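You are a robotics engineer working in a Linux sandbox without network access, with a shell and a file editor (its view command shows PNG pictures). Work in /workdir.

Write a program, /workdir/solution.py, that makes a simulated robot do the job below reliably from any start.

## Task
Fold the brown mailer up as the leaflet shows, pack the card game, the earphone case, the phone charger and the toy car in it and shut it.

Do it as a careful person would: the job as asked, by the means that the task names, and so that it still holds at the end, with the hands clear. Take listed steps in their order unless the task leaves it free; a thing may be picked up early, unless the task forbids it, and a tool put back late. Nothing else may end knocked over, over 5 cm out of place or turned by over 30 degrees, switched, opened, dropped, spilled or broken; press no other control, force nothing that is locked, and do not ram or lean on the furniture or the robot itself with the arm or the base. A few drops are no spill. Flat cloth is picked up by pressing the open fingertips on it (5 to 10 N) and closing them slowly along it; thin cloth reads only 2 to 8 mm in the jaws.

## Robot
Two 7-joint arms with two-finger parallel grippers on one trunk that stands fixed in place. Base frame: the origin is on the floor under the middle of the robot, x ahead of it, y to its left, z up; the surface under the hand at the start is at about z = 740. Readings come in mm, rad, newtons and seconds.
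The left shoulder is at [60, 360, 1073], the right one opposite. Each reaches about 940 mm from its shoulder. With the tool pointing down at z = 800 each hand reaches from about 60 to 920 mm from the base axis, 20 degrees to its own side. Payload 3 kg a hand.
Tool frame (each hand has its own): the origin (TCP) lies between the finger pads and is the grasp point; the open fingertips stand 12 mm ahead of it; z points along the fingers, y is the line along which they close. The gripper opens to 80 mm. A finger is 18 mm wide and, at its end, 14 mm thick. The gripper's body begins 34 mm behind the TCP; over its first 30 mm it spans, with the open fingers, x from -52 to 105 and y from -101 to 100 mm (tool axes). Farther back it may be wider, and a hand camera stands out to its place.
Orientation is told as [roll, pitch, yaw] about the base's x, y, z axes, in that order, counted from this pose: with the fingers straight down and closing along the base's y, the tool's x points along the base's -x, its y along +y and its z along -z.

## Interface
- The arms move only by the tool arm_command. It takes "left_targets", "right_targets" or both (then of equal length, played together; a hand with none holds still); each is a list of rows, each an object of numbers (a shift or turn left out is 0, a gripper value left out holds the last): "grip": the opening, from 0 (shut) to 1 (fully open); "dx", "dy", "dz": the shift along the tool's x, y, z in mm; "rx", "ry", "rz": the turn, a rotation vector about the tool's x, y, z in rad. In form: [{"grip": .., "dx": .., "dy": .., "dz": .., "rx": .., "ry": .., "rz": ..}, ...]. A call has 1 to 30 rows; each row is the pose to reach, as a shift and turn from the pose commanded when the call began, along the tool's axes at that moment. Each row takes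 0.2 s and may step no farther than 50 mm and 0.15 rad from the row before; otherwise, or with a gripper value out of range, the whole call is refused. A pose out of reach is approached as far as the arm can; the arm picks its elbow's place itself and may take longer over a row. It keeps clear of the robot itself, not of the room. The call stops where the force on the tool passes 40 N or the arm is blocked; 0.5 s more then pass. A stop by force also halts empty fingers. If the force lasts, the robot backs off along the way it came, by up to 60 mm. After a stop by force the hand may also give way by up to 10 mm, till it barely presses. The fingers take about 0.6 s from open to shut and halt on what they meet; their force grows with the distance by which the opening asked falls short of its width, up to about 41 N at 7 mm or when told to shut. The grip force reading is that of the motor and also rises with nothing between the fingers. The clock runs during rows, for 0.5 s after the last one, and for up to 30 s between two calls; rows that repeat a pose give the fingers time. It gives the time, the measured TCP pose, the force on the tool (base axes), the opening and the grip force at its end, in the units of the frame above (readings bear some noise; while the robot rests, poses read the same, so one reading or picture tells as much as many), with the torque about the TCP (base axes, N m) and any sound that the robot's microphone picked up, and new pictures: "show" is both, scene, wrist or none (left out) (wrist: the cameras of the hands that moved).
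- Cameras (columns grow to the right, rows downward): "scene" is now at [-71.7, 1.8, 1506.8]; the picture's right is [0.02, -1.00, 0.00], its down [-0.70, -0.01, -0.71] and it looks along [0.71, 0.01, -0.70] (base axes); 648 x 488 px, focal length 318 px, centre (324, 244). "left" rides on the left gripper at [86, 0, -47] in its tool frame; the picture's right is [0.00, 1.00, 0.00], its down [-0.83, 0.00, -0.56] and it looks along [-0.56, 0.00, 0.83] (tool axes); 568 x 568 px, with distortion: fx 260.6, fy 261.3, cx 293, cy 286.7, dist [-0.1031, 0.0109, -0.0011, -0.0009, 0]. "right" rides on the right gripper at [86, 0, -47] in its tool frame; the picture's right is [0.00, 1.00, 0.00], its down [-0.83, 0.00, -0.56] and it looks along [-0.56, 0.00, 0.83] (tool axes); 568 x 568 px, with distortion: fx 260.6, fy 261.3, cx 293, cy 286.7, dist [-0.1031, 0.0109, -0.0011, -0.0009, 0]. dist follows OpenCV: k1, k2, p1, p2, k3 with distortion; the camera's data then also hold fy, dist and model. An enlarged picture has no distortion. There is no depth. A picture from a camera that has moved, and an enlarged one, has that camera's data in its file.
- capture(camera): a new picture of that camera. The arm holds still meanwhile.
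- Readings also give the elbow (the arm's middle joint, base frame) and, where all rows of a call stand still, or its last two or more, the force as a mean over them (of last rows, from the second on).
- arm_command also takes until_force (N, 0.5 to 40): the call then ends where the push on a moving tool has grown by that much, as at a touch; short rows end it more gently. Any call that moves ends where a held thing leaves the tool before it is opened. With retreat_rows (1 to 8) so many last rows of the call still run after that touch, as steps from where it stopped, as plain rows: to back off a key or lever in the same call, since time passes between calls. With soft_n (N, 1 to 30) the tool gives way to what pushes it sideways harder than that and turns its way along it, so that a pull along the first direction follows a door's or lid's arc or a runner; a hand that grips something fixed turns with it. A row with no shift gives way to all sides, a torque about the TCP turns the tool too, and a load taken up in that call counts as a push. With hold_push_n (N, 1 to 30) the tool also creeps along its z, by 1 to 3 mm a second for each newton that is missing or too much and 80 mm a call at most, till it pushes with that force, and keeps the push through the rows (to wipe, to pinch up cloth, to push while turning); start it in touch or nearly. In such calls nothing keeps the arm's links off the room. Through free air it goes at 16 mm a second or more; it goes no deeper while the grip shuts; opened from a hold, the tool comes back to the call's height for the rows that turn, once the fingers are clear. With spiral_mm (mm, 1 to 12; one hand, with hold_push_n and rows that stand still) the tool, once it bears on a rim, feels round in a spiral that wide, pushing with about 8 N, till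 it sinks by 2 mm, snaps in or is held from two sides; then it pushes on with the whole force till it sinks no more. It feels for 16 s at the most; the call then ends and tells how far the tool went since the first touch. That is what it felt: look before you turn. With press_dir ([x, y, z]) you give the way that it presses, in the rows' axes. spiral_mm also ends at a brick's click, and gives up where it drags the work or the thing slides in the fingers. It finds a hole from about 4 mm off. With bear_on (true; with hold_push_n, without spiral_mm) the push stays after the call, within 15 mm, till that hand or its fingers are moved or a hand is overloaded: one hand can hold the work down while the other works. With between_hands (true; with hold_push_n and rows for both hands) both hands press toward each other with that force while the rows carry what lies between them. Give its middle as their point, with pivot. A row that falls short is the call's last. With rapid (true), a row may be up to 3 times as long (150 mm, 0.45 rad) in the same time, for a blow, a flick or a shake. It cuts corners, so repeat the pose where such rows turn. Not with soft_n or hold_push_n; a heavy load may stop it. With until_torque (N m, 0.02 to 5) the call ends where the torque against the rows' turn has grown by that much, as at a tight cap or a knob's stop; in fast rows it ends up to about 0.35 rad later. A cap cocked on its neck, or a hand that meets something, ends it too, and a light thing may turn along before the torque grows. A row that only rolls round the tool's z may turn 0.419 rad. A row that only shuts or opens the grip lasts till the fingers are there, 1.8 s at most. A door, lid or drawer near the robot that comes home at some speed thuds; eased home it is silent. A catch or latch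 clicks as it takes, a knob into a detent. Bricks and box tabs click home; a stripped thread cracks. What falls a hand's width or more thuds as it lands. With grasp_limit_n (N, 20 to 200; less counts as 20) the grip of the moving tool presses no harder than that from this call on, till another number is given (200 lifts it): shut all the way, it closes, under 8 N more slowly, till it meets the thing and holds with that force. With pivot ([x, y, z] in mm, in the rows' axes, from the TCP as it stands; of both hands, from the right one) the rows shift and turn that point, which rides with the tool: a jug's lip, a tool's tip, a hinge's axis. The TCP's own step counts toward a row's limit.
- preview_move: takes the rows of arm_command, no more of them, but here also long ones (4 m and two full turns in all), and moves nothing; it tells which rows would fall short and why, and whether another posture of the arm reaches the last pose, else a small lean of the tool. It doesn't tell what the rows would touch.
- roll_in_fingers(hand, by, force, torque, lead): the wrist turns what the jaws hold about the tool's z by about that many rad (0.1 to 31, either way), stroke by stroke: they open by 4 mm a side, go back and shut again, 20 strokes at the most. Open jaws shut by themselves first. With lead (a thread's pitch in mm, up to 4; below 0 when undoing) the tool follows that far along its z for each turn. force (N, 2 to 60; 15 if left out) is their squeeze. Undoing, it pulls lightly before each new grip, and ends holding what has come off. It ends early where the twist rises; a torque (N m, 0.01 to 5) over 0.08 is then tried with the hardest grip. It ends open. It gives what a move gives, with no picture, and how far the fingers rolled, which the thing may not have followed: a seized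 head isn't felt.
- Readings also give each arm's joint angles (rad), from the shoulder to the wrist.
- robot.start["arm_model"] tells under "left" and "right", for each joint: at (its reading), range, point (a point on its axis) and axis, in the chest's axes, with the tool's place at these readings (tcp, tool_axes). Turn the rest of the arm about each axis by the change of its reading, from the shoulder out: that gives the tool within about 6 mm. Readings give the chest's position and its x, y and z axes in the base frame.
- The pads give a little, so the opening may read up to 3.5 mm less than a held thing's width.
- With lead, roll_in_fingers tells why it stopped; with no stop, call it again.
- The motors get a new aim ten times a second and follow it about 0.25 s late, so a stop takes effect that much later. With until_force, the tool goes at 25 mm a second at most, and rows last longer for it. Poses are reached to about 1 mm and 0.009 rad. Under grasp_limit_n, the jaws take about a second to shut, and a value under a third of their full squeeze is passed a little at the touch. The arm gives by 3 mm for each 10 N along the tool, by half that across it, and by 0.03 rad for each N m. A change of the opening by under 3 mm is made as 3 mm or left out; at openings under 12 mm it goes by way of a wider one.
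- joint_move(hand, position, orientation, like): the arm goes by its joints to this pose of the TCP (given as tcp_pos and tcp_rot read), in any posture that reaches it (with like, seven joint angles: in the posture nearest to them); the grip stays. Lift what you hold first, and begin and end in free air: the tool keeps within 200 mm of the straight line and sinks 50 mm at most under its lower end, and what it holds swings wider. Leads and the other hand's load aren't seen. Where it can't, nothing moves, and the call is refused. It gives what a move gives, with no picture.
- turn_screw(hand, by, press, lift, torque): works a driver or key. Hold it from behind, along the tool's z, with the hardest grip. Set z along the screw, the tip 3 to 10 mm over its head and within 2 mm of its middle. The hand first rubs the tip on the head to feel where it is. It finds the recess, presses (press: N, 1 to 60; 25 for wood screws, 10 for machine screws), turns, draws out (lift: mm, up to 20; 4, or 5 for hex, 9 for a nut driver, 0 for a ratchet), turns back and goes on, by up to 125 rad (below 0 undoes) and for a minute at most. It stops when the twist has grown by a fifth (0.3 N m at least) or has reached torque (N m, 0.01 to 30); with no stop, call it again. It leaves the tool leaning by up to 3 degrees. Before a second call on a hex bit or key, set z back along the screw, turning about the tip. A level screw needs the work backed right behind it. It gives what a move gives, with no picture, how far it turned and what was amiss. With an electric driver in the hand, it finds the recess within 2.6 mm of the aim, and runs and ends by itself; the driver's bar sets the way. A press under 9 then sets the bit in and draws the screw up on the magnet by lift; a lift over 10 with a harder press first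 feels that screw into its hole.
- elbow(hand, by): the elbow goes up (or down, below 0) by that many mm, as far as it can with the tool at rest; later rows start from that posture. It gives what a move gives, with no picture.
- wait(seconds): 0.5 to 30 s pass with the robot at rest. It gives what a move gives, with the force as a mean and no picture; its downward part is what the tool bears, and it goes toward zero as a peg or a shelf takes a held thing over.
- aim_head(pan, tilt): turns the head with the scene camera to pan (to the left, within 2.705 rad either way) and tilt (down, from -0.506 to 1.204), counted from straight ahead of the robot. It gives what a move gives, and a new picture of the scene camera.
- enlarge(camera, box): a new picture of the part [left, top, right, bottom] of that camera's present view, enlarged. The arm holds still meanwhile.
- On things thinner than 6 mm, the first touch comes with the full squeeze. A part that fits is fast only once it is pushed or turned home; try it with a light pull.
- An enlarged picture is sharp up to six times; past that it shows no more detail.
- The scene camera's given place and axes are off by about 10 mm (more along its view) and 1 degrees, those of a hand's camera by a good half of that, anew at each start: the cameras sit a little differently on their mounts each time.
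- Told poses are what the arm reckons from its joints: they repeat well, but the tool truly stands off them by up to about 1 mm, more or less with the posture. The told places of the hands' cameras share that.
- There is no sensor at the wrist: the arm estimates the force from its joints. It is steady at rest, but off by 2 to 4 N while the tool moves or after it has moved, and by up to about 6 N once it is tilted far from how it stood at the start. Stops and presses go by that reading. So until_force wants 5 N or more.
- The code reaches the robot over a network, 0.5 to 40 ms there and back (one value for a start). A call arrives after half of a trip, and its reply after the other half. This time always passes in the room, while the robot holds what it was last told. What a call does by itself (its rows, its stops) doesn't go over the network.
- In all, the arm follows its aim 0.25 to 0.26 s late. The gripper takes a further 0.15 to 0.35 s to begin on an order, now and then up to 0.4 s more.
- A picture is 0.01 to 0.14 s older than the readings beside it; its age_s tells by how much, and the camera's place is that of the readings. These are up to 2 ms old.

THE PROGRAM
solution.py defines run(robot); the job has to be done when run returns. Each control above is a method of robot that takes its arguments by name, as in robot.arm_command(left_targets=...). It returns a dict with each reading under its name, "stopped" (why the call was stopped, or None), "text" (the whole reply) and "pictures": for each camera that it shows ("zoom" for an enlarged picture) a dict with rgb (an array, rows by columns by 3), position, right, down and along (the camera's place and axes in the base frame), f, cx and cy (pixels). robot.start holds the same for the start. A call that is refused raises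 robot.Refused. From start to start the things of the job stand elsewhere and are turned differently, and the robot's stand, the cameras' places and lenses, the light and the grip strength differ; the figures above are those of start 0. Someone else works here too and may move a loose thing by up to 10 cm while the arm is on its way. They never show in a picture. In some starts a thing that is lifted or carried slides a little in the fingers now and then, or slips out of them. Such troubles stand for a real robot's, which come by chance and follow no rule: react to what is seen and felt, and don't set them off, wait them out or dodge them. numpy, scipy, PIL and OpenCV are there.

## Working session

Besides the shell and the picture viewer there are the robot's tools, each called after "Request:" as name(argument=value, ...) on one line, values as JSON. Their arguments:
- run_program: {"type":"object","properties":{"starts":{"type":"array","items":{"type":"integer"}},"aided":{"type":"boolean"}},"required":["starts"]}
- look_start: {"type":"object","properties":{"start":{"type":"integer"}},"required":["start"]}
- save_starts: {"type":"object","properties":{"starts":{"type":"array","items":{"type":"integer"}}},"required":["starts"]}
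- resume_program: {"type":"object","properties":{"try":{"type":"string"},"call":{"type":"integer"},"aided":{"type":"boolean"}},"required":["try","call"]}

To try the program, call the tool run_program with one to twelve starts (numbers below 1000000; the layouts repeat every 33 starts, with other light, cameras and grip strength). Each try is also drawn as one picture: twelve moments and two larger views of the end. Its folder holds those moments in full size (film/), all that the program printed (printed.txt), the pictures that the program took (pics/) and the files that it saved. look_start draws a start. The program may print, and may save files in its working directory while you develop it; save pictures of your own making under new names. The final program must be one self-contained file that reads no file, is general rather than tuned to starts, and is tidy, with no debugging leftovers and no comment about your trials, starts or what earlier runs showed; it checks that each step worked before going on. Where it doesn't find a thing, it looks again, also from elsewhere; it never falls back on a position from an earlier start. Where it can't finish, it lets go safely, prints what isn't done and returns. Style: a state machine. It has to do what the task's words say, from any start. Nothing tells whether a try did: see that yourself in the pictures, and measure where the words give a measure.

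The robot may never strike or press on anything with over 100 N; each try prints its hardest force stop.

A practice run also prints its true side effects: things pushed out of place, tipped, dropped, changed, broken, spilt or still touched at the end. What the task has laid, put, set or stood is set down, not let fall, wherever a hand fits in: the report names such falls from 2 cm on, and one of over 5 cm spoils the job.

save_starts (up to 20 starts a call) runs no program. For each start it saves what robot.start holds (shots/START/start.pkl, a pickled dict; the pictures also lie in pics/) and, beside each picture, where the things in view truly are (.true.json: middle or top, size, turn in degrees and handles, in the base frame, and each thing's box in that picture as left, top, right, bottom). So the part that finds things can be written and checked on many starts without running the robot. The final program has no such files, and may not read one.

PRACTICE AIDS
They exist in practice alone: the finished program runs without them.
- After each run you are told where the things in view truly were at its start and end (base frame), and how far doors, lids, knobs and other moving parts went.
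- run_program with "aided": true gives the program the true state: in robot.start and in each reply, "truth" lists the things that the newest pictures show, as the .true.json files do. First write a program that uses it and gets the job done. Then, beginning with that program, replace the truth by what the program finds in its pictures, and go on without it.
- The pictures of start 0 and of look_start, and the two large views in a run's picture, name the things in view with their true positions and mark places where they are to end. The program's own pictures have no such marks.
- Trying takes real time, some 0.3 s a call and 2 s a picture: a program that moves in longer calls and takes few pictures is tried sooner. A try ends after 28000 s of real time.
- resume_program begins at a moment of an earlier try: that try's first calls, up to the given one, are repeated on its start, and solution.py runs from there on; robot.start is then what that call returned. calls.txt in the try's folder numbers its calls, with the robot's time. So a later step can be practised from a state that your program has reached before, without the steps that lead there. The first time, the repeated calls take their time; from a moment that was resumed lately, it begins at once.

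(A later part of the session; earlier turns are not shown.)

```bash
cd /workdir && cat src/e_plan.py src/f_job.py
```

```text
# ---------------------------------------------------------------- where to work

SHOULDER = {side: vec(60, -360 * side, 1073 - TABLE_Z) for side in HAND}
HAND_CORNERS = np.array([(x, y, z) for x in (-21, 21) for y in (-100, -50, 50, 100) for z in (-34, -90)]
                        + [(x, y, 12) for x in (-9, 9) for y in (-14, 14)] + [(105, 0, -50), (-53, 0, -45)], float)
TRAY_TOP = 32.0


class Rehearsal:
    """Stands in for the arms and notes the poses of some steps without moving anything."""

    def __init__(self, *steps):
        self.poses = {side: [] for side in HAND}
        for step, *arguments in steps:
            step(self, *arguments)

    def move(self, ways, **_):
        for side, way in ways.items():
            self.poses[side] += way

    def here(self, side, gap=None):
        return opened(self.poses[side][-1], gap)

    def wait(self, seconds):
        pass


def overreach(side, poses, places):
    """For each place of the frame, by how much the farthest pose lies beyond the arm's easy reach."""
    places = np.asarray(places, float).reshape(-1, 3)
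    c, s = cos_sin(places[:, 2])
    x, y = (SHOULDER[side][:2] - places[:, :2]).T
    shoulders = np.stack([c * x + s * y, c * y - s * x, np.full(len(c), SHOULDER[side][2])], 1)
    wrists, fingers = np.array([(drawn_back(p, 210).position, p.axes[:, 2]) for p in poses]).swapaxes(0, 1)
    offsets = shoulders[:, None] - wrists
    along = (offsets * fingers).sum(-1)
    aside = np.sqrt(np.maximum((offsets ** 2).sum(-1) - along ** 2, 0))
    return np.hypot(along, aside - 88).max(1) - 700


def within_reach(side, p, place):
    """The pose, drawn toward its shoulder as far as is needed to reach it."""
    toward = into_frame(SHOULDER[side], place) - p.position[:2]
    for _ in range(3):
        p = shifted(p, *max(overreach(side, [p], place)[0] + 10, 0) * toward / np.linalg.norm(toward))
    return p


def reached_for(side, item, floor, place):
    """The item with the lean at which it is taken: none, or toward the shoulder as far as it takes to reach."""
    toward = into_frame(SHOULDER[side], place)
    for angle in range(0, 41, 4):
        item = item._replace(lean=np.clip(angle * toward / np.linalg.norm(toward), (-20, -13), (20, 13)))
        if overreach(side, [on_item(item, floor)], place)[0] <= 0:
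            break
    return item


def low_points(state, poses):
    """Where the mailer and the hands come low enough to meet the tray."""
    points = np.vstack(placed(MAILER, put_at(state, (0, 0, 0)), "points")) - (0, 0, TABLE_Z)
    points = np.vstack([points] + [p.position + HAND_CORNERS @ p.axes.T for way in poses.values() for p in way])
    points = points[points[:, 2] < TRAY_TOP, :2]
    return points[np.unique(np.round(points / 16), axis=0, return_index=True)[1]]


def trouble(places, points, poses, tray):
    """For each place, how much too near the tray and how much out of reach the work would be."""
    outside = np.abs(into_frame(onto_table(points, places), tray)) - TRAY_SIZE[:2] / 2
    clearance = (np.linalg.norm(outside.clip(0), axis=-1) + outside.max(-1).clip(None, 0)).min(-1)
    return (22 - clearance).clip(0) + sum(overreach(side, way, places).clip(0) for side, way in poses.items() if way)


def combinations(*ranges):
    return np.stack(np.meshgrid(*ranges), -1).reshape(-1, len(ranges)).astype(float)


def choose_station(state, poses, tray, places, ideal, keep_free=np.zeros((0, 2))):
    """Of the places, the one nearest to the ideal where the hands can work. Staying put is worth something."""
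    cost = (trouble(places, np.vstack([low_points(state, poses), keep_free]), poses, tray) / 4) ** 2
    cost += (((places - ideal) / (40, 150, 12)) ** 2).sum(1)
    cost += 3 * (places != place_of(state)).any(1)
    return places[cost.argmin()]


def choose_route(state, poses, tray, goal, edge):
    """A bent line of places from the mailer's to the goal, as short as tray, reach and edge allow, and its cost."""
    start, points = place_of(state), low_points(state, poses)
    change = vec(*(goal - start)[:2], wrap(goal[2] - start[2]))
    parts = np.linspace(0, 1, 13)[1:, None]
    bends = combinations(range(-80, 81, 20), range(-60, 181, 20), [0])
    routes = start + parts * change + np.sin(np.pi * parts) * bends[:, None]
    cost = (trouble(routes.reshape(-1, 3), points, poses, tray).reshape(len(routes), -1) ** 2).mean(1)
    cost += ((edge + 25 - routes[..., 0].min(1)).clip(0)) ** 2 + np.linalg.norm(bends, axis=1) / 10
    return routes[cost.argmin()], cost.min()


# ---------------------------------------------------------------- the job

LOOK_HEIGHT, HOVER = 250.0, 100.0
TABLE_AREA = (400, 900, -200, 600)
TRAY_AREA = (430, 950, -520, 200)
OVERHANG = 33.0


def both_sides(part, value):
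    return {f"{name} {part}": value for name in HAND.values()}


def side_up(side):
    angles = {"front ear": 90, "back ear": 90, "wall": 90, "top": 82, "inner wall": 98}
    return {f"{HAND[side]} {part}": angle for part, angle in angles.items()}


class Job:
    """The state machine. Each state does one step, checks it and names the state that follows."""

    TO_DO = {"survey": "finding the mailer", "align": "laying the blank at the table's edge",
             "front": "folding the front wall", "back": "folding the back wall",
             "left_side": "folding the left side", "right_side": "folding the right side",
             "pack": "packing the four things", "shut": "shutting the lid"}
    TRIES = 4

    def __init__(self, robot):
        self.robot, self.arms = robot, Arms(robot)
        self.cameras = {name: Camera(name) for name in ("left", "right", "scene")}
        self.mailer = self.tray = self.edge = None
        self.loose = {}
        self.seen, self.packed, self.packer = {}, 0, RIGHT

    def run(self):
        state, failures = "survey", Counter()
        while state != "done":
            step = state, self.packed
            try:
                if failures[step] and state != "survey":
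                    self.look()
                state = getattr(self, state)()
            except (StepFailed, self.robot.Refused) as error:
                print(f"Trouble with {self.TO_DO[state]}: {error}")
                self.let_go()
                failures[step] += 1
                if failures[step] == self.TRIES:
                    names = list(self.TO_DO)
                    print("Not done:", ", ".join(self.TO_DO[name] for name in names[names.index(state):]))
                    return
        print("The mailer is folded, packed and shut.")

    # ------------------------------------------------------------ getting about

    def go(self, targets, over=0.0):
        """Takes hands to poses in the base frame, by way of a height where one is given."""
        arms, ways = self.arms, {}
        for side, target in targets.items():
            begin, end = arms.here(side), to_frame(target, arms.place)
            ways[side] = [shifted(p, z=max(over - p.position[2], 0)) for p in (begin, end) if over] + [end, end]
        arms.move(ways, step=48)

    def lookout(self, side, middle, out=150.0, height=LOOK_HEIGHT):
        """A pose beside a point from which the hand's camera looks across it."""
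        place = vec(np.clip(middle[0] - 20, 520, 680), middle[1], -90)
        return from_frame(within_reach(side, sided(side, (out, 0, height), 180, 12, 0, 80), place), place)

    def clear_height(self):
        return LOOK_HEIGHT - 15 if "back" in self.mailer else 0.0

    def let_go(self):
        """Opens the jaws a little and draws both hands back."""
        for side in HAND:
            wide = self.arms.here(side, min(self.arms.gap(side) + 12, 80))
            way = [wide] * 3 + [drawn_back(wide, 60)] * bool(wide.position[2] < LOOK_HEIGHT - 30)
            try:
                self.arms.move({side: way}, step=15)
            except (StepFailed, self.robot.Refused) as error:
                print(f"The {HAND[side]} hand could not draw back: {error}")

    # ------------------------------------------------------------ looking

    def view(self, name):
        return View(self.cameras[name], self.robot.capture(camera=name)["pictures"][name])

    def head_view(self, pan):
        return View(self.cameras["scene"], self.robot.aim_head(pan=pan, tilt=0.8)["pictures"]["scene"])

    def middle(self):
        return onto_table([(0, 20 if "back" in self.mailer else 55)], place_of(self.mailer))[0]

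    def look(self, *other_shapes):
        """Measures the mailer with both hands' cameras. It may be as expected or folded like one of the others."""
        for out, height in ((150, LOOK_HEIGHT), (210, 330), (150, LOOK_HEIGHT)):
            self.go({side: self.lookout(side, self.middle(), out, height) for side in HAND}, self.clear_height())
            if self.measure([self.view(name) for name in HAND.values()], other_shapes):
                return
            place, score = search(MAILER, self.mailer, self.view("scene"), is_brown, TABLE_AREA, range(0, 360, 6), 5)
            if score > 0.4:
                self.mailer = put_at(self.mailer, place)
        raise StepFailed("the mailer is not to be seen")

    def measure(self, views, other_shapes=()):
        def best_of(guesses):
            fits = [fit(MAILER, guess, views, dict(self.loose, x=15, y=15, yaw=6)) for guess in guesses]
            return max(fits, key=lambda result: result.share)

        guesses = [dict(self.mailer, **shape) for shape in ({}, *other_shapes)]
        best = best_of(guesses)
        if best.share < 0.6:
            area, yaws = around(place_of(self.mailer), 130), self.mailer["yaw"] + np.arange(-40, 41, 4)
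            places = [search(MAILER, self.mailer, view, is_brown, area, yaws, 4)[0] for view in views]
            best = best_of([best.state] + [put_at(guess, place) for guess in guesses for place in places])
        if best.share < 0.4 or max(best.spread["x"], best.spread["y"]) > 3:
            return False
        self.mailer = best.state
        self.arms.place = place_of(best.state)
        return True

    def find_tray(self, view):
        """Finds the tray with the head's camera, which then turns to the right if need be."""
        for out in (380, 450):
            place, score = search(TRAY, {}, view, is_brown, TRAY_AREA, range(0, 180, 4), 4, 12)
            if score > 0.5 and np.linalg.norm(place[:2] - self.middle()) > 250:
                return place
            self.go({RIGHT: self.lookout(RIGHT, (540, -150), out)})
            view = self.head_view(-0.2)
        raise StepFailed("the tray is not to be seen")

    def find_blank(self):
        """Finds the blank roughly with the head's camera, which looks about if need be."""
        view = self.view("scene")
        for next_pan in (0.3, -0.2, 0.7, 0.1):
            view.balance((560, 900, -250, 600))
            place, score = search(MAILER, {}, view, is_brown, TABLE_AREA, range(0, 360, 6), 5)
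            if score > 0.4:
                return place
            self.go({side: self.lookout(side, (540, 0), 450) for side in HAND})
            view = self.head_view(next_pan)
        raise StepFailed("the blank is not to be seen")

    def survey(self):
        """Sees the blank from four sides. Its known outline then tells how the cameras sit on their mounts."""
        place = self.find_blank()
        self.mailer = put_at({}, place)
        frame = vec(np.clip(self.middle()[0], 600, 720), min(self.middle()[1], 270), -90)
        self.go({side: from_frame(sided(side, (135, -130, 240), 90, 0, 0, 80), frame) for side in HAND})
        views = [self.view(name) for name in HAND.values()]
        for view in views:
            view.balance((place[0] - 100, place[0] + 220, place[1] - 450, place[1] + 450))
        self.go({side: self.lookout(side, self.middle(), 170, 200) for side in HAND})
        views += [self.view(name) for name in HAND.values()]
        places = np.array([search(MAILER, {}, view, is_brown, around(place, 150), place[2] + np.arange(-30, 31, 3), 4)[0]
                           for view in views])
        places[:, 2] = place[2] + wrap(places[:, 2] - place[2])
        if (np.abs(places - np.median(places, 0)) < (25, 25, 10)).all(1).sum() < 3:
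            raise StepFailed("the pictures do not agree on where the blank is")
        hands = [self.cameras[name] for name in HAND.values()]
        result = fit(MAILER, put_at({}, np.median(places, 0)), views, dict(x=20, y=20, yaw=5), (16, 10, 6, 4, 3, 3), hands)
        edges = [edge for view in views[:2] if (edge := find_table_edge(view, result.state["x"] + 20))]
        if result.share < 0.55 or len(edges) < 2 or abs(np.subtract(*edges) @ (1, 200)) > 10:
            raise StepFailed("the blank's outline or the table's edge is unclear")
        self.mailer, self.edge = result.state, np.mean(edges, 0)
        self.arms.place = place_of(self.mailer)
        view = self.view("scene")
        self.calibrate_head(view)
        self.tray = self.find_tray(view)
        return "align"

    def calibrate_head(self, view):
        yaws = self.mailer["yaw"] + np.arange(-6, 7, 3)
        place, _ = search(MAILER, {}, view, is_brown, around(place_of(self.mailer), 90), yaws, 4)
        view.camera.mount[:3] += view.axes @ vec(*(place_of(self.mailer) - place)[:2], 0)
        fit(MAILER, self.mailer, [view], dict(x=0.1), (6, 4, 3, 3), [view.camera])

    # ------------------------------------------------------------ moving the mailer

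    def edge_at(self, y):
        return self.edge[0] + self.edge[1] * y

    def edge_station(self):
        """Where the blank's left part hangs over the table's edge, and whether it lies there."""
        yaw = 2 - np.degrees(self.edge[1])
        places = np.array([(self.edge_at(y) + OVERHANG, y, yaw) for y in range(0, 400, 10)])
        poses = Rehearsal((fold_front,), (fold_back,)).poses
        station = choose_station(put_at({}, (0, 0, 0)), poses, self.tray, places, (places[0, 0], 150, yaw))
        return station, (np.abs(place_of(self.mailer) - station) < (7, 18, 2.5)).all()

    def bring(self, poses, ideal_yaw, keep_free=np.zeros((0, 2)), yaws=range(-135, -55, 5)):
        """Carries the box to a place on the table where these poses can be taken."""
        edge = self.edge_at(200)
        places = np.vstack([combinations(edge + np.arange(62, 160, 10), range(0, 400, 10), yaws), place_of(self.mailer)])
        places = places[onto_table(MAILER["base"].outline, places)[..., 0].min(1) > edge]
        self.carry(choose_station(self.mailer, poses, self.tray, places, (570, 100, ideal_yaw), keep_free))

    def carry(self, station):
        arms = self.arms
        for _ in range(3):
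            if (np.abs(place_of(self.mailer) - station) < (6, 12, 4)).all():
                return
            grips = [Grip(side, 0, 4, 16) if self.packed else Grip(side, 30, 4, 36) for side in (RIGHT, LEFT)]
            routes = [choose_route(self.mailer, {grip.side: [on_front_wall(grip)]}, self.tray, station, self.edge_at(200))
                      for grip in grips]
            choice = int(routes[1][1] + 5 < routes[0][1])
            grip, route = grips[choice], routes[choice][0]
            farthest = grip.side * np.max(grip.side * np.r_[route[:, 1], self.mailer["y"]])
            self.go({-grip.side: self.lookout(-grip.side, (560, farthest), 310)})
            self.go({grip.side: from_frame(on_front_wall(grip, 90, 180, grip.opening), arms.place)})
            self.hold(grip)
            carry_box(arms, grip, route)
            self.mailer = put_at(self.mailer, arms.place)
            leave_box(arms, grip)
            self.look()

    def hold(self, grip):
        take_box(self.arms, grip, self.mailer["front"])
        if self.arms.gap(grip.side) > 8:
            raise StepFailed("the jaws did not close on the front wall")

    def align(self):
        """Slides the flat blank to the table's edge with the fingertips, in as many goes as it takes."""
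        for _ in range(7):
            station, there = self.edge_station()
            if there:
                return "front"
            place = place_of(self.mailer)
            change = np.clip(wrap(station[2] - place[2]), -60, 60)
            goal = vec(station[0] + 0.7 * max(abs(station[2] - place[2]) - 25, 0), station[1], place[2] + change)
            tips = drag_tips(place, list(HAND), place[2] + change / 2)
            if overreach(RIGHT, [tips[RIGHT]], place)[0] > 0:
                tips, goal = drag_tips(place, [LEFT], place[2]), vec(station[0] + 30, station[1] + 30, place[2])
                self.go({RIGHT: self.lookout(RIGHT, goal, 310)})
            route, _ = choose_route(self.mailer, {side: [tip] for side, tip in tips.items()}, self.tray, goal, self.edge_at(200))
            drag_blank(self.arms, tips, route)
            self.mailer = put_at(self.mailer, self.arms.place)
            self.look()
        raise StepFailed("the blank does not follow the fingers")

    # ------------------------------------------------------------ folding

    def front(self):
        self.loose.update(both_sides("front ear", 15), front=12)
        fold_front(self.arms)
        self.mailer.update(both_sides("front ear", -15), front=82)
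        self.look({"front": 45}, dict(both_sides("front ear", 0), front=0))
        if self.mailer["front"] < 68:
            raise StepFailed("the front wall does not stay up")
        return "back"

    def back(self):
        self.loose.update(both_sides("back ear", 15), **both_sides("wing", 5), back=10, lid=12, tuck=8)
        fold_back(self.arms)
        self.mailer.update(both_sides("back ear", -28), back=90, lid=-18)
        self.look({"back": 65}, dict(both_sides("back ear", 0), back=0, lid=0))
        if self.mailer["back"] < 72:
            raise StepFailed("the back wall does not stay up")
        return "left_side"

    def left_side(self):
        self.fold_side(LEFT, Grip(RIGHT, 69, 31, 36))
        return "right_side"

    def right_side(self):
        self.fold_side(RIGHT, Grip(LEFT, 57, 31, 36))
        return "pack"

    def fold_side(self, side, grip):
        arms = self.arms
        self.bring(Rehearsal((take_box, grip), (fold_ears, side), (roll_side, side), (latch_side, side)).poses, -90 + 6 * side)
        self.hold(grip)
        fold_ears(arms, side)
        arms.clicks = 0
        roll_side(arms, side)
        for reach in (115, 119, 123):
            if arms.clicks < 2:
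                latch_side(arms, side, reach)
        leave_side(arms, side)
        leave_box(arms, grip)
        if not arms.clicks:
            raise StepFailed("the tabs did not click into their slots")
        self.mailer.update(side_up(side), front=90, back=90)
        self.loose.update(front=4, back=4)
        for part in side_up(side):
            self.loose.pop(part, None)
        self.look()

    # ------------------------------------------------------------ packing and shutting

    def floor_at(self, place):
        return TRAY_FLOOR if (np.abs(into_frame(place, self.tray)) < TRAY_SIZE[:2] / 2).all() else 0.0

    def spot(self, item, view, area, floor):
        """The item's place in an area of a view, or None. Its yaw is the one that points away from the shoulder."""
        shape, top = block(item.length, item.width, item.height, floor, item.bevel), floor + item.height
        place, score = search(shape, {}, view, item.looks_like, area, range(0, 180, 10), 2.5, top)
        place, _ = search(shape, {}, view, item.looks_like, around(place, 6), place[2] + np.arange(-12, 13, 2), 0.8, top)
        if into_frame(SHOULDER[self.packer], place)[0] > 0:
            place[2] = wrap(place[2] + 180)
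        return place if score > 0.42 else None

    def look_for(self, item):
        """Looks over the tray, and if the item is not there, over the table between tray and box."""
        side = self.packer
        for middle, reach in ((self.tray[:2], 110), (self.tray[:2], 220), ((self.tray[:2] + self.middle()) / 2, 200)):
            frame = vec(*middle, 0)
            self.go({side: from_frame(within_reach(side, pose((-30, 0, 235), tool(), 80), frame), frame)}, LOOK_HEIGHT)
            view = self.view(HAND[side])
            self.seen = {other.name: self.spot(other, view, around(middle, reach), TRAY_FLOOR) for other in ITEMS[self.packed:]}
            if self.seen[item.name] is not None:
                return
        raise StepFailed(f"the {item.name} is not to be seen")

    def take(self, item):
        """Hovers over the item until a picture shows it right under the fingers, and picks it up."""
        side = self.packer
        for _ in range(5):
            if self.seen.get(item.name) is None:
                self.look_for(item)
            place = self.seen.pop(item.name)
            floor = self.floor_at(place)
            item = reached_for(side, item, floor, place)
            self.go({side: from_frame(on_item(item, floor, HOVER), place)})
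            found = self.spot(item, self.view(HAND[side]), around(place, 70), floor)
            if found is not None and np.linalg.norm(found[:2] - place[:2]) < 15 and abs(wrap(2 * (found[2] - place[2]))) < 40:
                self.arms.place = vec(*found[:2], place[2] + wrap(2 * (found[2] - place[2])) / 2)
                pick_item(self.arms, side, item, floor)
                return item
            self.seen[item.name] = found
        raise StepFailed(f"the {item.name} does not stay in sight")

    def pack(self):
        arms, item = self.arms, ITEMS[self.packed]
        if not self.packed:
            self.packer = LEFT if self.tray[1] > -45 else RIGHT
            behind_lid = combinations(np.linspace(-170, 170, 7), np.linspace(-100, 400, 9))
            self.bring({self.packer: [in_box(each, 20) for each in ITEMS]}, -92, behind_lid, range(-115, -30, 5))
        side = self.packer
        self.go({-side: self.lookout(LEFT, self.middle(), 240) if side == RIGHT else self.lookout(RIGHT, self.tray, 380)},
                self.clear_height())
        item = self.take(item)
        arms.place = place_of(self.mailer)
        way = round_the_lid(arms.here(side).position, 55, 78, item.lean[0])
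        arms.move({side: way + [in_box(item, 72 - item.floor)]}, step=35)
        if arms.gap(side) < item.width - 8:
            raise StepFailed(f"the {item.name} slipped out of the fingers")
        put_item(arms, side, item)
        views = [self.view(HAND[side]), self.view(HAND[-side])]
        self.measure(views)
        target = onto_table([(item.x, 2)], arms.place)[0]
        if self.spot(item, views[0], around(target, 15), item.floor) is None:
            raise StepFailed(f"the {item.name} is not at its place in the box")
        self.packed += 1
        if self.packed == len(ITEMS):
            arms.move({side: [arms.here(side)]}, grasp_limit_n=200)
            self.look()
            return "shut"
        following = self.seen.get(ITEMS[self.packed].name)
        way = round_the_lid(into_frame(self.tray if following is None else following, arms.place), 125, 125)
        arms.move({side: way[:0:-1]}, step=48)
        return "pack"

    def shut(self):
        self.bring(Rehearsal((fold_wings,), (fold_tuck,), (lower_lid,)).poses, -92)
        fold_wings(self.arms, 180 - self.mailer["back"] - self.mailer["lid"])
        fold_tuck(self.arms)
        lower_lid(self.arms)
        self.mailer.update(both_sides("wing", 100), lid=90, tuck=90)
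        self.look({"lid": 70}, {"lid": 40})
        if self.mailer["lid"] < 84:
            raise StepFailed("the lid does not stay shut")
        return "done"


def run(robot):
    Job(robot).run()
```

```bash
cd /workdir && cat src/b_vision.py src/z_dev.py; cat mk.py; cat lg.sh; cat ed.py
```

```text
# ---------------------------------------------------------------- vision

class Camera:
    """What is learnt about a camera: how it sits off its told place (shift, then turn), and its colour gains."""

    def __init__(self, name):
        self.name, self.mount, self.gains = name, np.zeros(6), np.ones(3, np.float32)


class View:
    """One picture of a camera. Of a hand's picture only the part above the fingers is used."""

    def __init__(self, camera, picture):
        self.camera = camera
        self.position = np.array(picture["position"], float)
        self.axes = np.array([picture[name] for name in ("right", "down", "along")], float)
        self.focal = vec(picture["f"], picture.get("fy", picture["f"]))
        self.centre = vec(picture["cx"], picture["cy"])
        self.distortion = vec(0, 0, 0, 0, 0) if picture.get("dist") is None else vec(*picture["dist"])
        self.rgb = cv2.GaussianBlur(np.asarray(picture["rgb"], np.float32), (0, 0), 0.7)
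        if camera.name != "scene":
            self.rgb = self.rgb[:int(self.centre[1] + 0.26 * self.focal[1])]

    def balance(self, area):
        """Sets the camera's gains so that the table, the least warm colour in the area, is grey and 100 bright."""
        colours = self.from_above(area, 15).reshape(-1, 3)
        colours = colours[colours.min(1) > 20]
        if len(colours) > 30:
            colours = colours[np.abs(warmth(colours) - np.percentile(warmth(colours), 12)) < 0.1]
            tint = np.median(colours / colours.mean(1, keepdims=True), 0)
            self.camera.gains *= 100 / (tint * np.median(colours.mean(1)))

    def eye(self):
        return self.position + self.camera.mount[:3] @ self.axes

    def project(self, points):
        """Where points lie in the picture, in pixels from its centre and without distortion."""
        local = (points - self.eye()) @ self.axes.T @ turn(*self.camera.mount[3:])
        return local[..., :2] / np.maximum(local[..., 2:], 10) * self.focal

    def colours(self, spots):
        """The colours at a table of such spots; black outside the picture."""
        k1, k2, p1, p2, k3 = self.distortion
        x, y = np.moveaxis(np.clip(spots / self.focal, -2, 2), -1, 0)
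        r2 = x * x + y * y
        gain = 1 + r2 * (k1 + r2 * (k2 + r2 * k3))
        bent = np.stack([x * gain + 2 * p1 * x * y + p2 * (r2 + 2 * x * x),
                         y * gain + 2 * p2 * x * y + p1 * (r2 + 2 * y * y)], -1)
        pixels = (bent * self.focal + self.centre - 0.5).astype(np.float32)
        colours = cv2.remap(self.rgb, pixels.reshape(len(pixels), -1, 2), None, cv2.INTER_LINEAR)
        return colours.reshape(*spots.shape[:-1], 3) * self.camera.gains

    def from_above(self, area, cell, height=0.0):
        """The picture as a map of a level plane. The area is x0, x1, y0, y1; rows run along y."""
        x, y = np.meshgrid(np.arange(*area[:2], cell), np.arange(*area[2:], cell))
        return self.colours(self.project(np.stack([x, y, np.full(x.shape, TABLE_Z + height)], -1)))


def warmth(colours):
    return (colours[..., 0] - colours[..., 2]) / (colours[..., 0] + colours[..., 2] + 8)


def is_brown(colours):
    red, green, blue = np.moveaxis(colours, -1, 0)
    return (warmth(colours) > 0.13) & (green > 0.55 * red) & (green < red)


def is_green(colours):
    red, green, blue = np.moveaxis(colours, -1, 0)
    return (green > 1.15 * red) & (green > 1.04 * blue)


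def is_red(colours):
    red, green, blue = np.moveaxis(colours, -1, 0)
    return (red > 1.25 * green) & (green - blue < 0.3 * (red - blue)) & (red > 50)


def blackness(colours):
    return np.clip((105 - colours.max(-1)) / 45, 0, 1) * (np.abs(warmth(colours)) < 0.15) * colours.any(-1)


def whiteness(colours):
    return np.clip((colours.min(-1) - 75) / 55, 0, 1) * (np.abs(warmth(colours)) < 0.18)


def around(point, distance):
    return point[0] - distance, point[0] + distance, point[1] - distance, point[1] + distance


def search(shape, state, view, looks_like, area, yaws, cell, height=0.0):
    """The place in an area where the shape best covers what has its colour, and a score up to 1."""
    eye, middle = view.eye(), vec(np.mean(area[:2]), np.mean(area[2:]))

    def shadows(yaw):
        corners = placed(shape, put_at(state, (*middle, yaw)), "corners")
        return [(eye + (c - eye) * (eye[2] - TABLE_Z - height) / (eye[2] - c[:, 2:]).clip(60))[:, :2] - middle for c in corners]

    outlines = {yaw: shadows(yaw) for yaw in yaws}
    half = int(max(np.abs(np.vstack(o)).max() for o in outlines.values()) / cell) + 7
    wide = np.add(area, half * cell * vec(-1, 1, -1, 1))
    match = looks_like(view.from_above(wide, cell, height)).astype(np.float32)
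    best = -1.0, None
    for yaw, outline in outlines.items():
        inside = np.zeros((2 * half + 1,) * 2, np.uint8)
        for corners in outline:
            cv2.fillConvexPoly(inside, cv2.convexHull(np.int32((corners / cell + half) * 16)), 1, shift=4)
        ring = cv2.dilate(inside, np.ones((11, 11), np.uint8)) - inside
        scores = cv2.matchTemplate(match, np.float32(inside / inside.sum() - ring / ring.sum()), cv2.TM_CCORR)
        _, score, _, (column, row) = cv2.minMaxLoc(scores)
        if score > best[0]:
            best = score, vec(area[0] + column * cell, area[2] + row * cell, wrap(yaw))
    return best[1], best[0]


def silhouette(shape, state, view):
    """The shape's outline points that stand against the background: their numbers, spots and outward normals."""
    frames = panel_frames(shape, state)
    points = np.vstack(placed(shape, state, "points"))
    directions = np.vstack([panel.directions @ frames[name][0].T for name, panel in shape.items()])
    spots = view.project(points)
    normals = (view.project(points + directions) - spots)[:, ::-1] * (1, -1)
    normals /= np.linalg.norm(normals, axis=1, keepdims=True) + 1e-9
    probes = spots + np.multiply.outer(vec(0.15, 2, 4, -0.15, -2, -4), normals)
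    covered = np.zeros(probes.shape[:2], bool)
    for corners in placed(shape, state, "corners"):
        hull = cv2.convexHull(np.float32(view.project(corners)))[:, 0]
        inward = (np.roll(hull, -1, 0) - hull)[:, ::-1] * (-1, 1)
        covered |= (probes @ inward.T >= (hull * inward).sum(1)).all(-1)
    ahead, behind = ~covered[:3].any(0), ~covered[3:].any(0)
    normals[behind] *= -1
    numbers = np.flatnonzero((ahead != behind) & (view.colours(spots).sum(1) > 0))
    return numbers, spots[numbers], normals[numbers]


def find_edges(view, spots, normals, reach):
    """How far out along each normal brown gives way to grey, and whether it does so within reach."""
    steps = np.arange(-reach - 3, reach + 3.1, 0.5)
    colours = view.colours(spots[:, None] + steps[:, None] * normals[:, None])
    warm, rows = warmth(colours), np.arange(len(spots))
    inside, outside = warm[:, :-8], warm[:, 8:]
    drop = (inside - outside) * ((inside > 0.11) & (outside < 0.6 * inside) & (colours[:, 8:].min(-1) > 22))
    best = np.argmax(drop * (1 - 0.5 * (steps[4:-4] / reach) ** 2).clip(0), 1)
    window = best[:, None] + np.arange(9)
    profile = (colours[..., 0] - colours[..., 2])[rows[:, None], window]
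    slope = np.clip(-np.diff(profile), 0, None) ** 2 + 1e-9
    offsets = (slope * (steps[window[:, 1:]] - 0.25)).sum(1) / slope.sum(1)
    return offsets, drop[rows, best] > 0.07


Fit = namedtuple("Fit", "state share spread")


def fit(shape, state, views, doubt, reaches=(14, 8, 5, 3), calibrate=()):
    """Moves a brown shape until its outline lies on the edges in the views.

    Doubt tells by how much each free entry of the state may be off. The mounts of the cameras under
    calibrate are fitted too. The result has the share of the outline that was found in place, and
    how uncertain each free entry remains.
    """
    names = list(doubt)
    first = np.r_[[state.get(name, 0.0) for name in names], np.zeros(6 * len(calibrate))]
    values = np.concatenate([first[:len(names)], *(camera.mount for camera in calibrate)])
    scale = np.r_[list(doubt.values()), np.tile(vec(8, 8, 12, 1, 1, 1), len(calibrate))]

    def apply(values):
        for camera, mount in zip(calibrate, values[len(names):].reshape(-1, 6)):
            camera.mount = mount
        return dict(state, **dict(zip(names, values)))

    def misses(values):
        points = np.vstack(placed(shape, apply(values), "points"))
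        return np.concatenate([((view.project(points[numbers]) - edges) * normals).sum(1)
                               for view, numbers, edges, normals in matches])

    for reach in reaches:
        matches, expected = [], 0
        for view in views:
            numbers, spots, normals = silhouette(shape, apply(values), view)
            if len(numbers):
                offsets, found = find_edges(view, spots, normals, reach)
                matches.append((view, numbers[found], (spots + offsets[:, None] * normals)[found], normals[found]))
                expected += len(numbers)
        if not matches:
            return Fit(state, 0.0, doubt)
        miss = misses(values)
        slopes = np.array([(misses(values + 0.05 * step) - miss) / 0.05 for step in np.eye(len(values))]).T
        change = np.zeros(len(values))
        for width in reach * vec(0.8, 0.5, 0.35, 0.25, 0.25):
            weighted = slopes.T / (1 + ((miss + slopes @ change) / width) ** 2) ** 2 / (6 + reach)
            certainty = weighted @ slopes + np.diag(scale ** -2.0)
            change = -np.linalg.solve(certainty, weighted @ miss + (values - first) / scale ** 2)
        values = values + change
    share = np.sum(np.abs(misses(values)) < 1.5) / expected
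    return Fit(apply(values), share, dict(zip(names, np.sqrt(np.diag(np.linalg.inv(certainty))))))


def find_table_edge(view, beyond):
    """The table's near edge as x at y = 0 and its slope, looked for nearer than the x given."""
    area, cell = (250, beyond, -250, 550), 2
    colours = view.from_above(area, cell)
    table = (np.abs(warmth(colours)) < 0.1) & (colours.mean(-1) > 40)
    lightness = np.log(colours + 8)
    step = np.abs(lightness[:, 4:] - lightness[:, :-4]).sum(-1).clip(0, 1.2)
    grey_beyond = cv2.blur(table.astype(np.float32), (21, 1), anchor=(0, 0))
    strength = step * grey_beyond[:, 4:] * np.roll(colours.any(-1), 3, 1)[:, :-4]
    ys, best = np.arange(area[2], area[3], cell), (0.0, None)
    for slope in np.arange(-0.12, 0.12, 0.003):
        shear = np.array([[1, slope, slope * ys[0] / cell], [0, 1, 0]])
        line = cv2.warpAffine(strength, shear, strength.shape[::-1], flags=cv2.INTER_LINEAR | cv2.WARP_INVERSE_MAP).mean(0)
        best = max(best, (line.max(), (area[0] + (line.argmax() + 2) * cell, slope)), key=lambda pair: pair[0])
    return best[1] if best[0] > 0.15 else None



# ================================================================ development only
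import time as _time, pickle as _pickle, base64 as _b64, traceback as _tb
np.set_printoptions(precision=1, suppress=True, linewidth=250)
DEV = dict(stop=None, override=True, resume=None, zoom=True)
_NAMES = {"front wall": "front", "back wall": "back", "lid": "lid", "tuck flap": "tuck"}
for _n in HAND.values():
    _NAMES.update({f"{_n} outer wall": f"{_n} wall", f"{_n} wall top": f"{_n} top", f"{_n} inner wall": f"{_n} inner wall",
                   f"{_n} front ear": f"{_n} front ear", f"{_n} back ear": f"{_n} back ear", f"{_n} lid wing": f"{_n} wing"})
def _short(n): return n if " " not in n else n[0].upper() + "".join(w[:2] for w in n.split()[1:])
def log(*a, f="log.txt"):
    with open(f, "a") as o: print(*a, file=o)
class _Halt(BaseException): pass
class Spy:
    def __init__(s, robot):
        s.r, s.start, s.Refused, s.n, s.things, s.t, s.aided = robot, robot.start, robot.Refused, 0, {}, robot.start["time"], "truth" in robot.start
    def __getattr__(s, name):
        def call(**k):
            r = getattr(s.r, name)(**k); s.n += 1; s.t = r.get("time", s.t)
            if name in ("capture", "enlarge", "aim_head"):
                for t in r.get("truth", []): s.things[t["name"]] = t
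            else:
                extra = [l[:230].split(" (the readings")[0] for l in r["text"].split("\n") if l and not l.startswith(("left_", "right_", "time:", "chest ", "head ", "stops so far", "left joints allow", "right joints allow"))]
                if extra: log("      TXT", s.n, extra)
                log(s.n, "%.1f" % s.t, *[f"{h[0]} {np.array(r[h+'_tcp_pos'])} F{np.array(r[h+'_wrist_force']).round()} g{r[h+'_finger_gap']:.0f} q{np.array(r.get(h+'_joint angles', []))}" for h in HAND.values()], f="moves.txt")
            return r
        return call
    def mailer(s):
        st = {_NAMES[n[13:]]: t["now"] for n, t in s.things.items() if n[13:] in _NAMES}
        m = s.things.get("brown mailer")
        if m: st.update(x=m["centre"][0], y=m["centre"][1], yaw=m["yaw"], tilt=m.get("tilt", 0))
        return st
def _show(st): return " ".join("%s=%.0f" % (_short(k), v) for k, v in st.items() if abs(v) > 2.5)
def _zoom(job, tag):
    spy = job.robot
    if not DEV["zoom"] or job.mailer is None: return
    if not hasattr(job, "scene"): job.scene = View(job.cameras["scene"], spy.capture(camera="scene")["pictures"]["scene"])
    u, v = job.scene.project(vec(*job.middle(), 800)) + job.scene.centre
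    spy.enlarge(camera="scene", box=[int(u - 100), int(v - 75), int(u + 100), int(v + 75)])
    if tag: log("   ", tag, "#%d t%.0f" % (spy.n, spy.t), "g%.0f/%.0f" % (job.arms.gap(LEFT), job.arms.gap(RIGHT)), _show(spy.mailer()))
class DevJob(Job):
    def measure(s, views, other_shapes=()):
        before, t = dict(s.mailer), _time.process_time(); ok = Job.measure(s, views, other_shapes); t = _time.process_time() - t
        _zoom(s, ""); tr = s.robot.mailer(); F = fit(MAILER, s.mailer, views, dict(x=1), (3,))
        err = {k: wrap(s.mailer.get(k, 0) - v) for k, v in tr.items() if k != "tilt"}
        log("    look #%d t%.0f" % (s.robot.n, s.robot.t), "ok" if ok else "LOST", "%.2f" % F.share, "cpu%.1f" % t, _show(tr or s.mailer), "| ERR", *["%.1f" % err.get(k, 0) for k in ("x", "y", "yaw")], _show({k: v for k, v in err.items() if abs(v) > 4}))
        log(_b64.b64encode(_pickle.dumps((s.robot.n, before, s.loose, other_shapes, tr, {k: vars(c) for k, c in s.cameras.items()}))).decode(), f="looks.txt")
        if tr.get("tilt", 0) > 25: raise _Halt()
        if DEV["override"] and tr and (not ok or max(abs(err.get(k, 0)) for k in ("x", "y", "yaw")) > 3.5 or max(abs(err.get(k, 0)) for k in ("front", "back", "lid")) > 7):
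            log("    OVERRIDE"); tr.pop("tilt", 0); s.mailer.update({k: v for k, v in tr.items() if k in s.mailer or abs(v) > 3}); s.arms.place = place_of(s.mailer); return True
        return ok
    def spot(s, item, view, area, floor):
        p = Job.spot(s, item, view, area, floor); t = s.robot.things.get(item.name)
        tp = t and vec(*t["centre"][:2], t["yaw"] + 90 * (item.name == "card game"))
        log("    spot #%d" % s.robot.n, item.name, p, t and (t["centre"], t["yaw"], t.get("tilt")), "ERR" if t and p is not None else "", *([into_frame(p, tp), "%.0f" % (wrap(2 * (p[2] - tp[2])) / 2)] if t and p is not None else []))
        return p
    def carry(s, station): log("    station", station, "tray", s.tray); Job.carry(s, station)
    def let_go(s): log("    FAILED", _tb.format_exc().splitlines()[-1][:300]); _zoom(s, "failed"); Job.let_go(s)
def _state(name):
    def state(s):
        keep = {k: v for k, v in vars(s).items() if k not in ("robot", "arms", "cameras", "scene")}
        log(s.robot.n, name, _b64.b64encode(_pickle.dumps((name, keep, {k: vars(c) for k, c in s.cameras.items()}, s.arms.place))).decode(), f="states.txt")
        log(name.upper(), s.packed or "", "#%d t%.0f" % (s.robot.n, s.robot.t), *(["edge", s.edge * (1, 57), "tray", s.tray] if name == "align" else []))
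        if name == DEV["stop"]: raise _Halt()
        return getattr(Job, name)(s)
    return state
for _n in Job.TO_DO: setattr(DevJob, _n, _state(_n))
def _watched(f):
    def g(arms, *a, **k):
        r = f(arms, *a, **k)
        if isinstance(arms, Arms): _zoom(_JOB[0], f.__name__)
        return r
    return g
for _n in ("fold_ears", "roll_side", "latch_side", "fold_wings", "fold_tuck"): globals()[_n] = _watched(globals()[_n])
_JOB = [None]
def run(robot):
    job = _JOB[0] = DevJob(Spy(robot))
    if DEV["resume"]:
        job.robot.n, blob = DEV["resume"]; name, keep, cams, job.arms.place = _pickle.loads(_b64.b64decode(blob)); vars(job).update(keep)
        for k, c in cams.items(): vars(job.cameras[k]).update(c)
        job.survey = lambda: name
    try: job.run()
    except _Halt: print("halted")
    except Exception: log(_tb.format_exc()); print(_tb.format_exc()[-600:])
"""mk.py final | mk.py [stop=state] [override=0] [resume=RUN:CALL] -> solution.py"""
import sys,glob,time
src=''.join(open(f).read() for f in sorted(glob.glob('/workdir/src/[a-f]_*.py')))
if sys.argv[1:]!=['final']:
    src+=open('/workdir/src/z_dev.py').read()
    for a in sys.argv[1:]:
        k,v=a.split('=')
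        if k=='resume':
            run,call=v.split(':'); l=[l.split() for l in open(f'/workdir/runs/{run}/states.txt') if l.split()[0]==call][-1]; src+=f'DEV["resume"]=({call},"{l[2]}")\n'
        else: src+=f'DEV["{k}"]={int(v) if v.isdigit() else repr(v)}\n'
open('/workdir/solution.py','w').write(src); compile(src,'s','exec'); print(len(src.splitlines()),'lines',time.ctime())
#!/bin/bash
# lg.sh RUN START [width]
grep -v "TXT [0-9]* \['stops so far[^']*'\]$" /workdir/runs/$1_start$2/log.txt | sed 's/(the readings are from.*//; s/<run_path>.StepFailed: //; s/stops so far[^,]*, the hardest at//; s/the force on the tool passed its limit//; s/approached as far as the arm can//; s/(1 is at the shoulder)//' | cut -c1-${3:-200}
def ed(p,*pairs):
    p='/workdir/src/'+p; s=open(p).read()
    for a,b in zip(pairs[::2],pairs[1::2]):
        assert s.count(a)==1,(s.count(a),a); s=s.replace(a,b)
    open(p,'w').write(s)
def between(p,a,b,new):
    p='/workdir/src/'+p; s=open(p).read(); assert s.count(a)==1,(s.count(a),a); i=s.index(a); j=s.index(b,i+1) if b else len(s); open(p,'w').write(s[:i]+new+s[j:])
```

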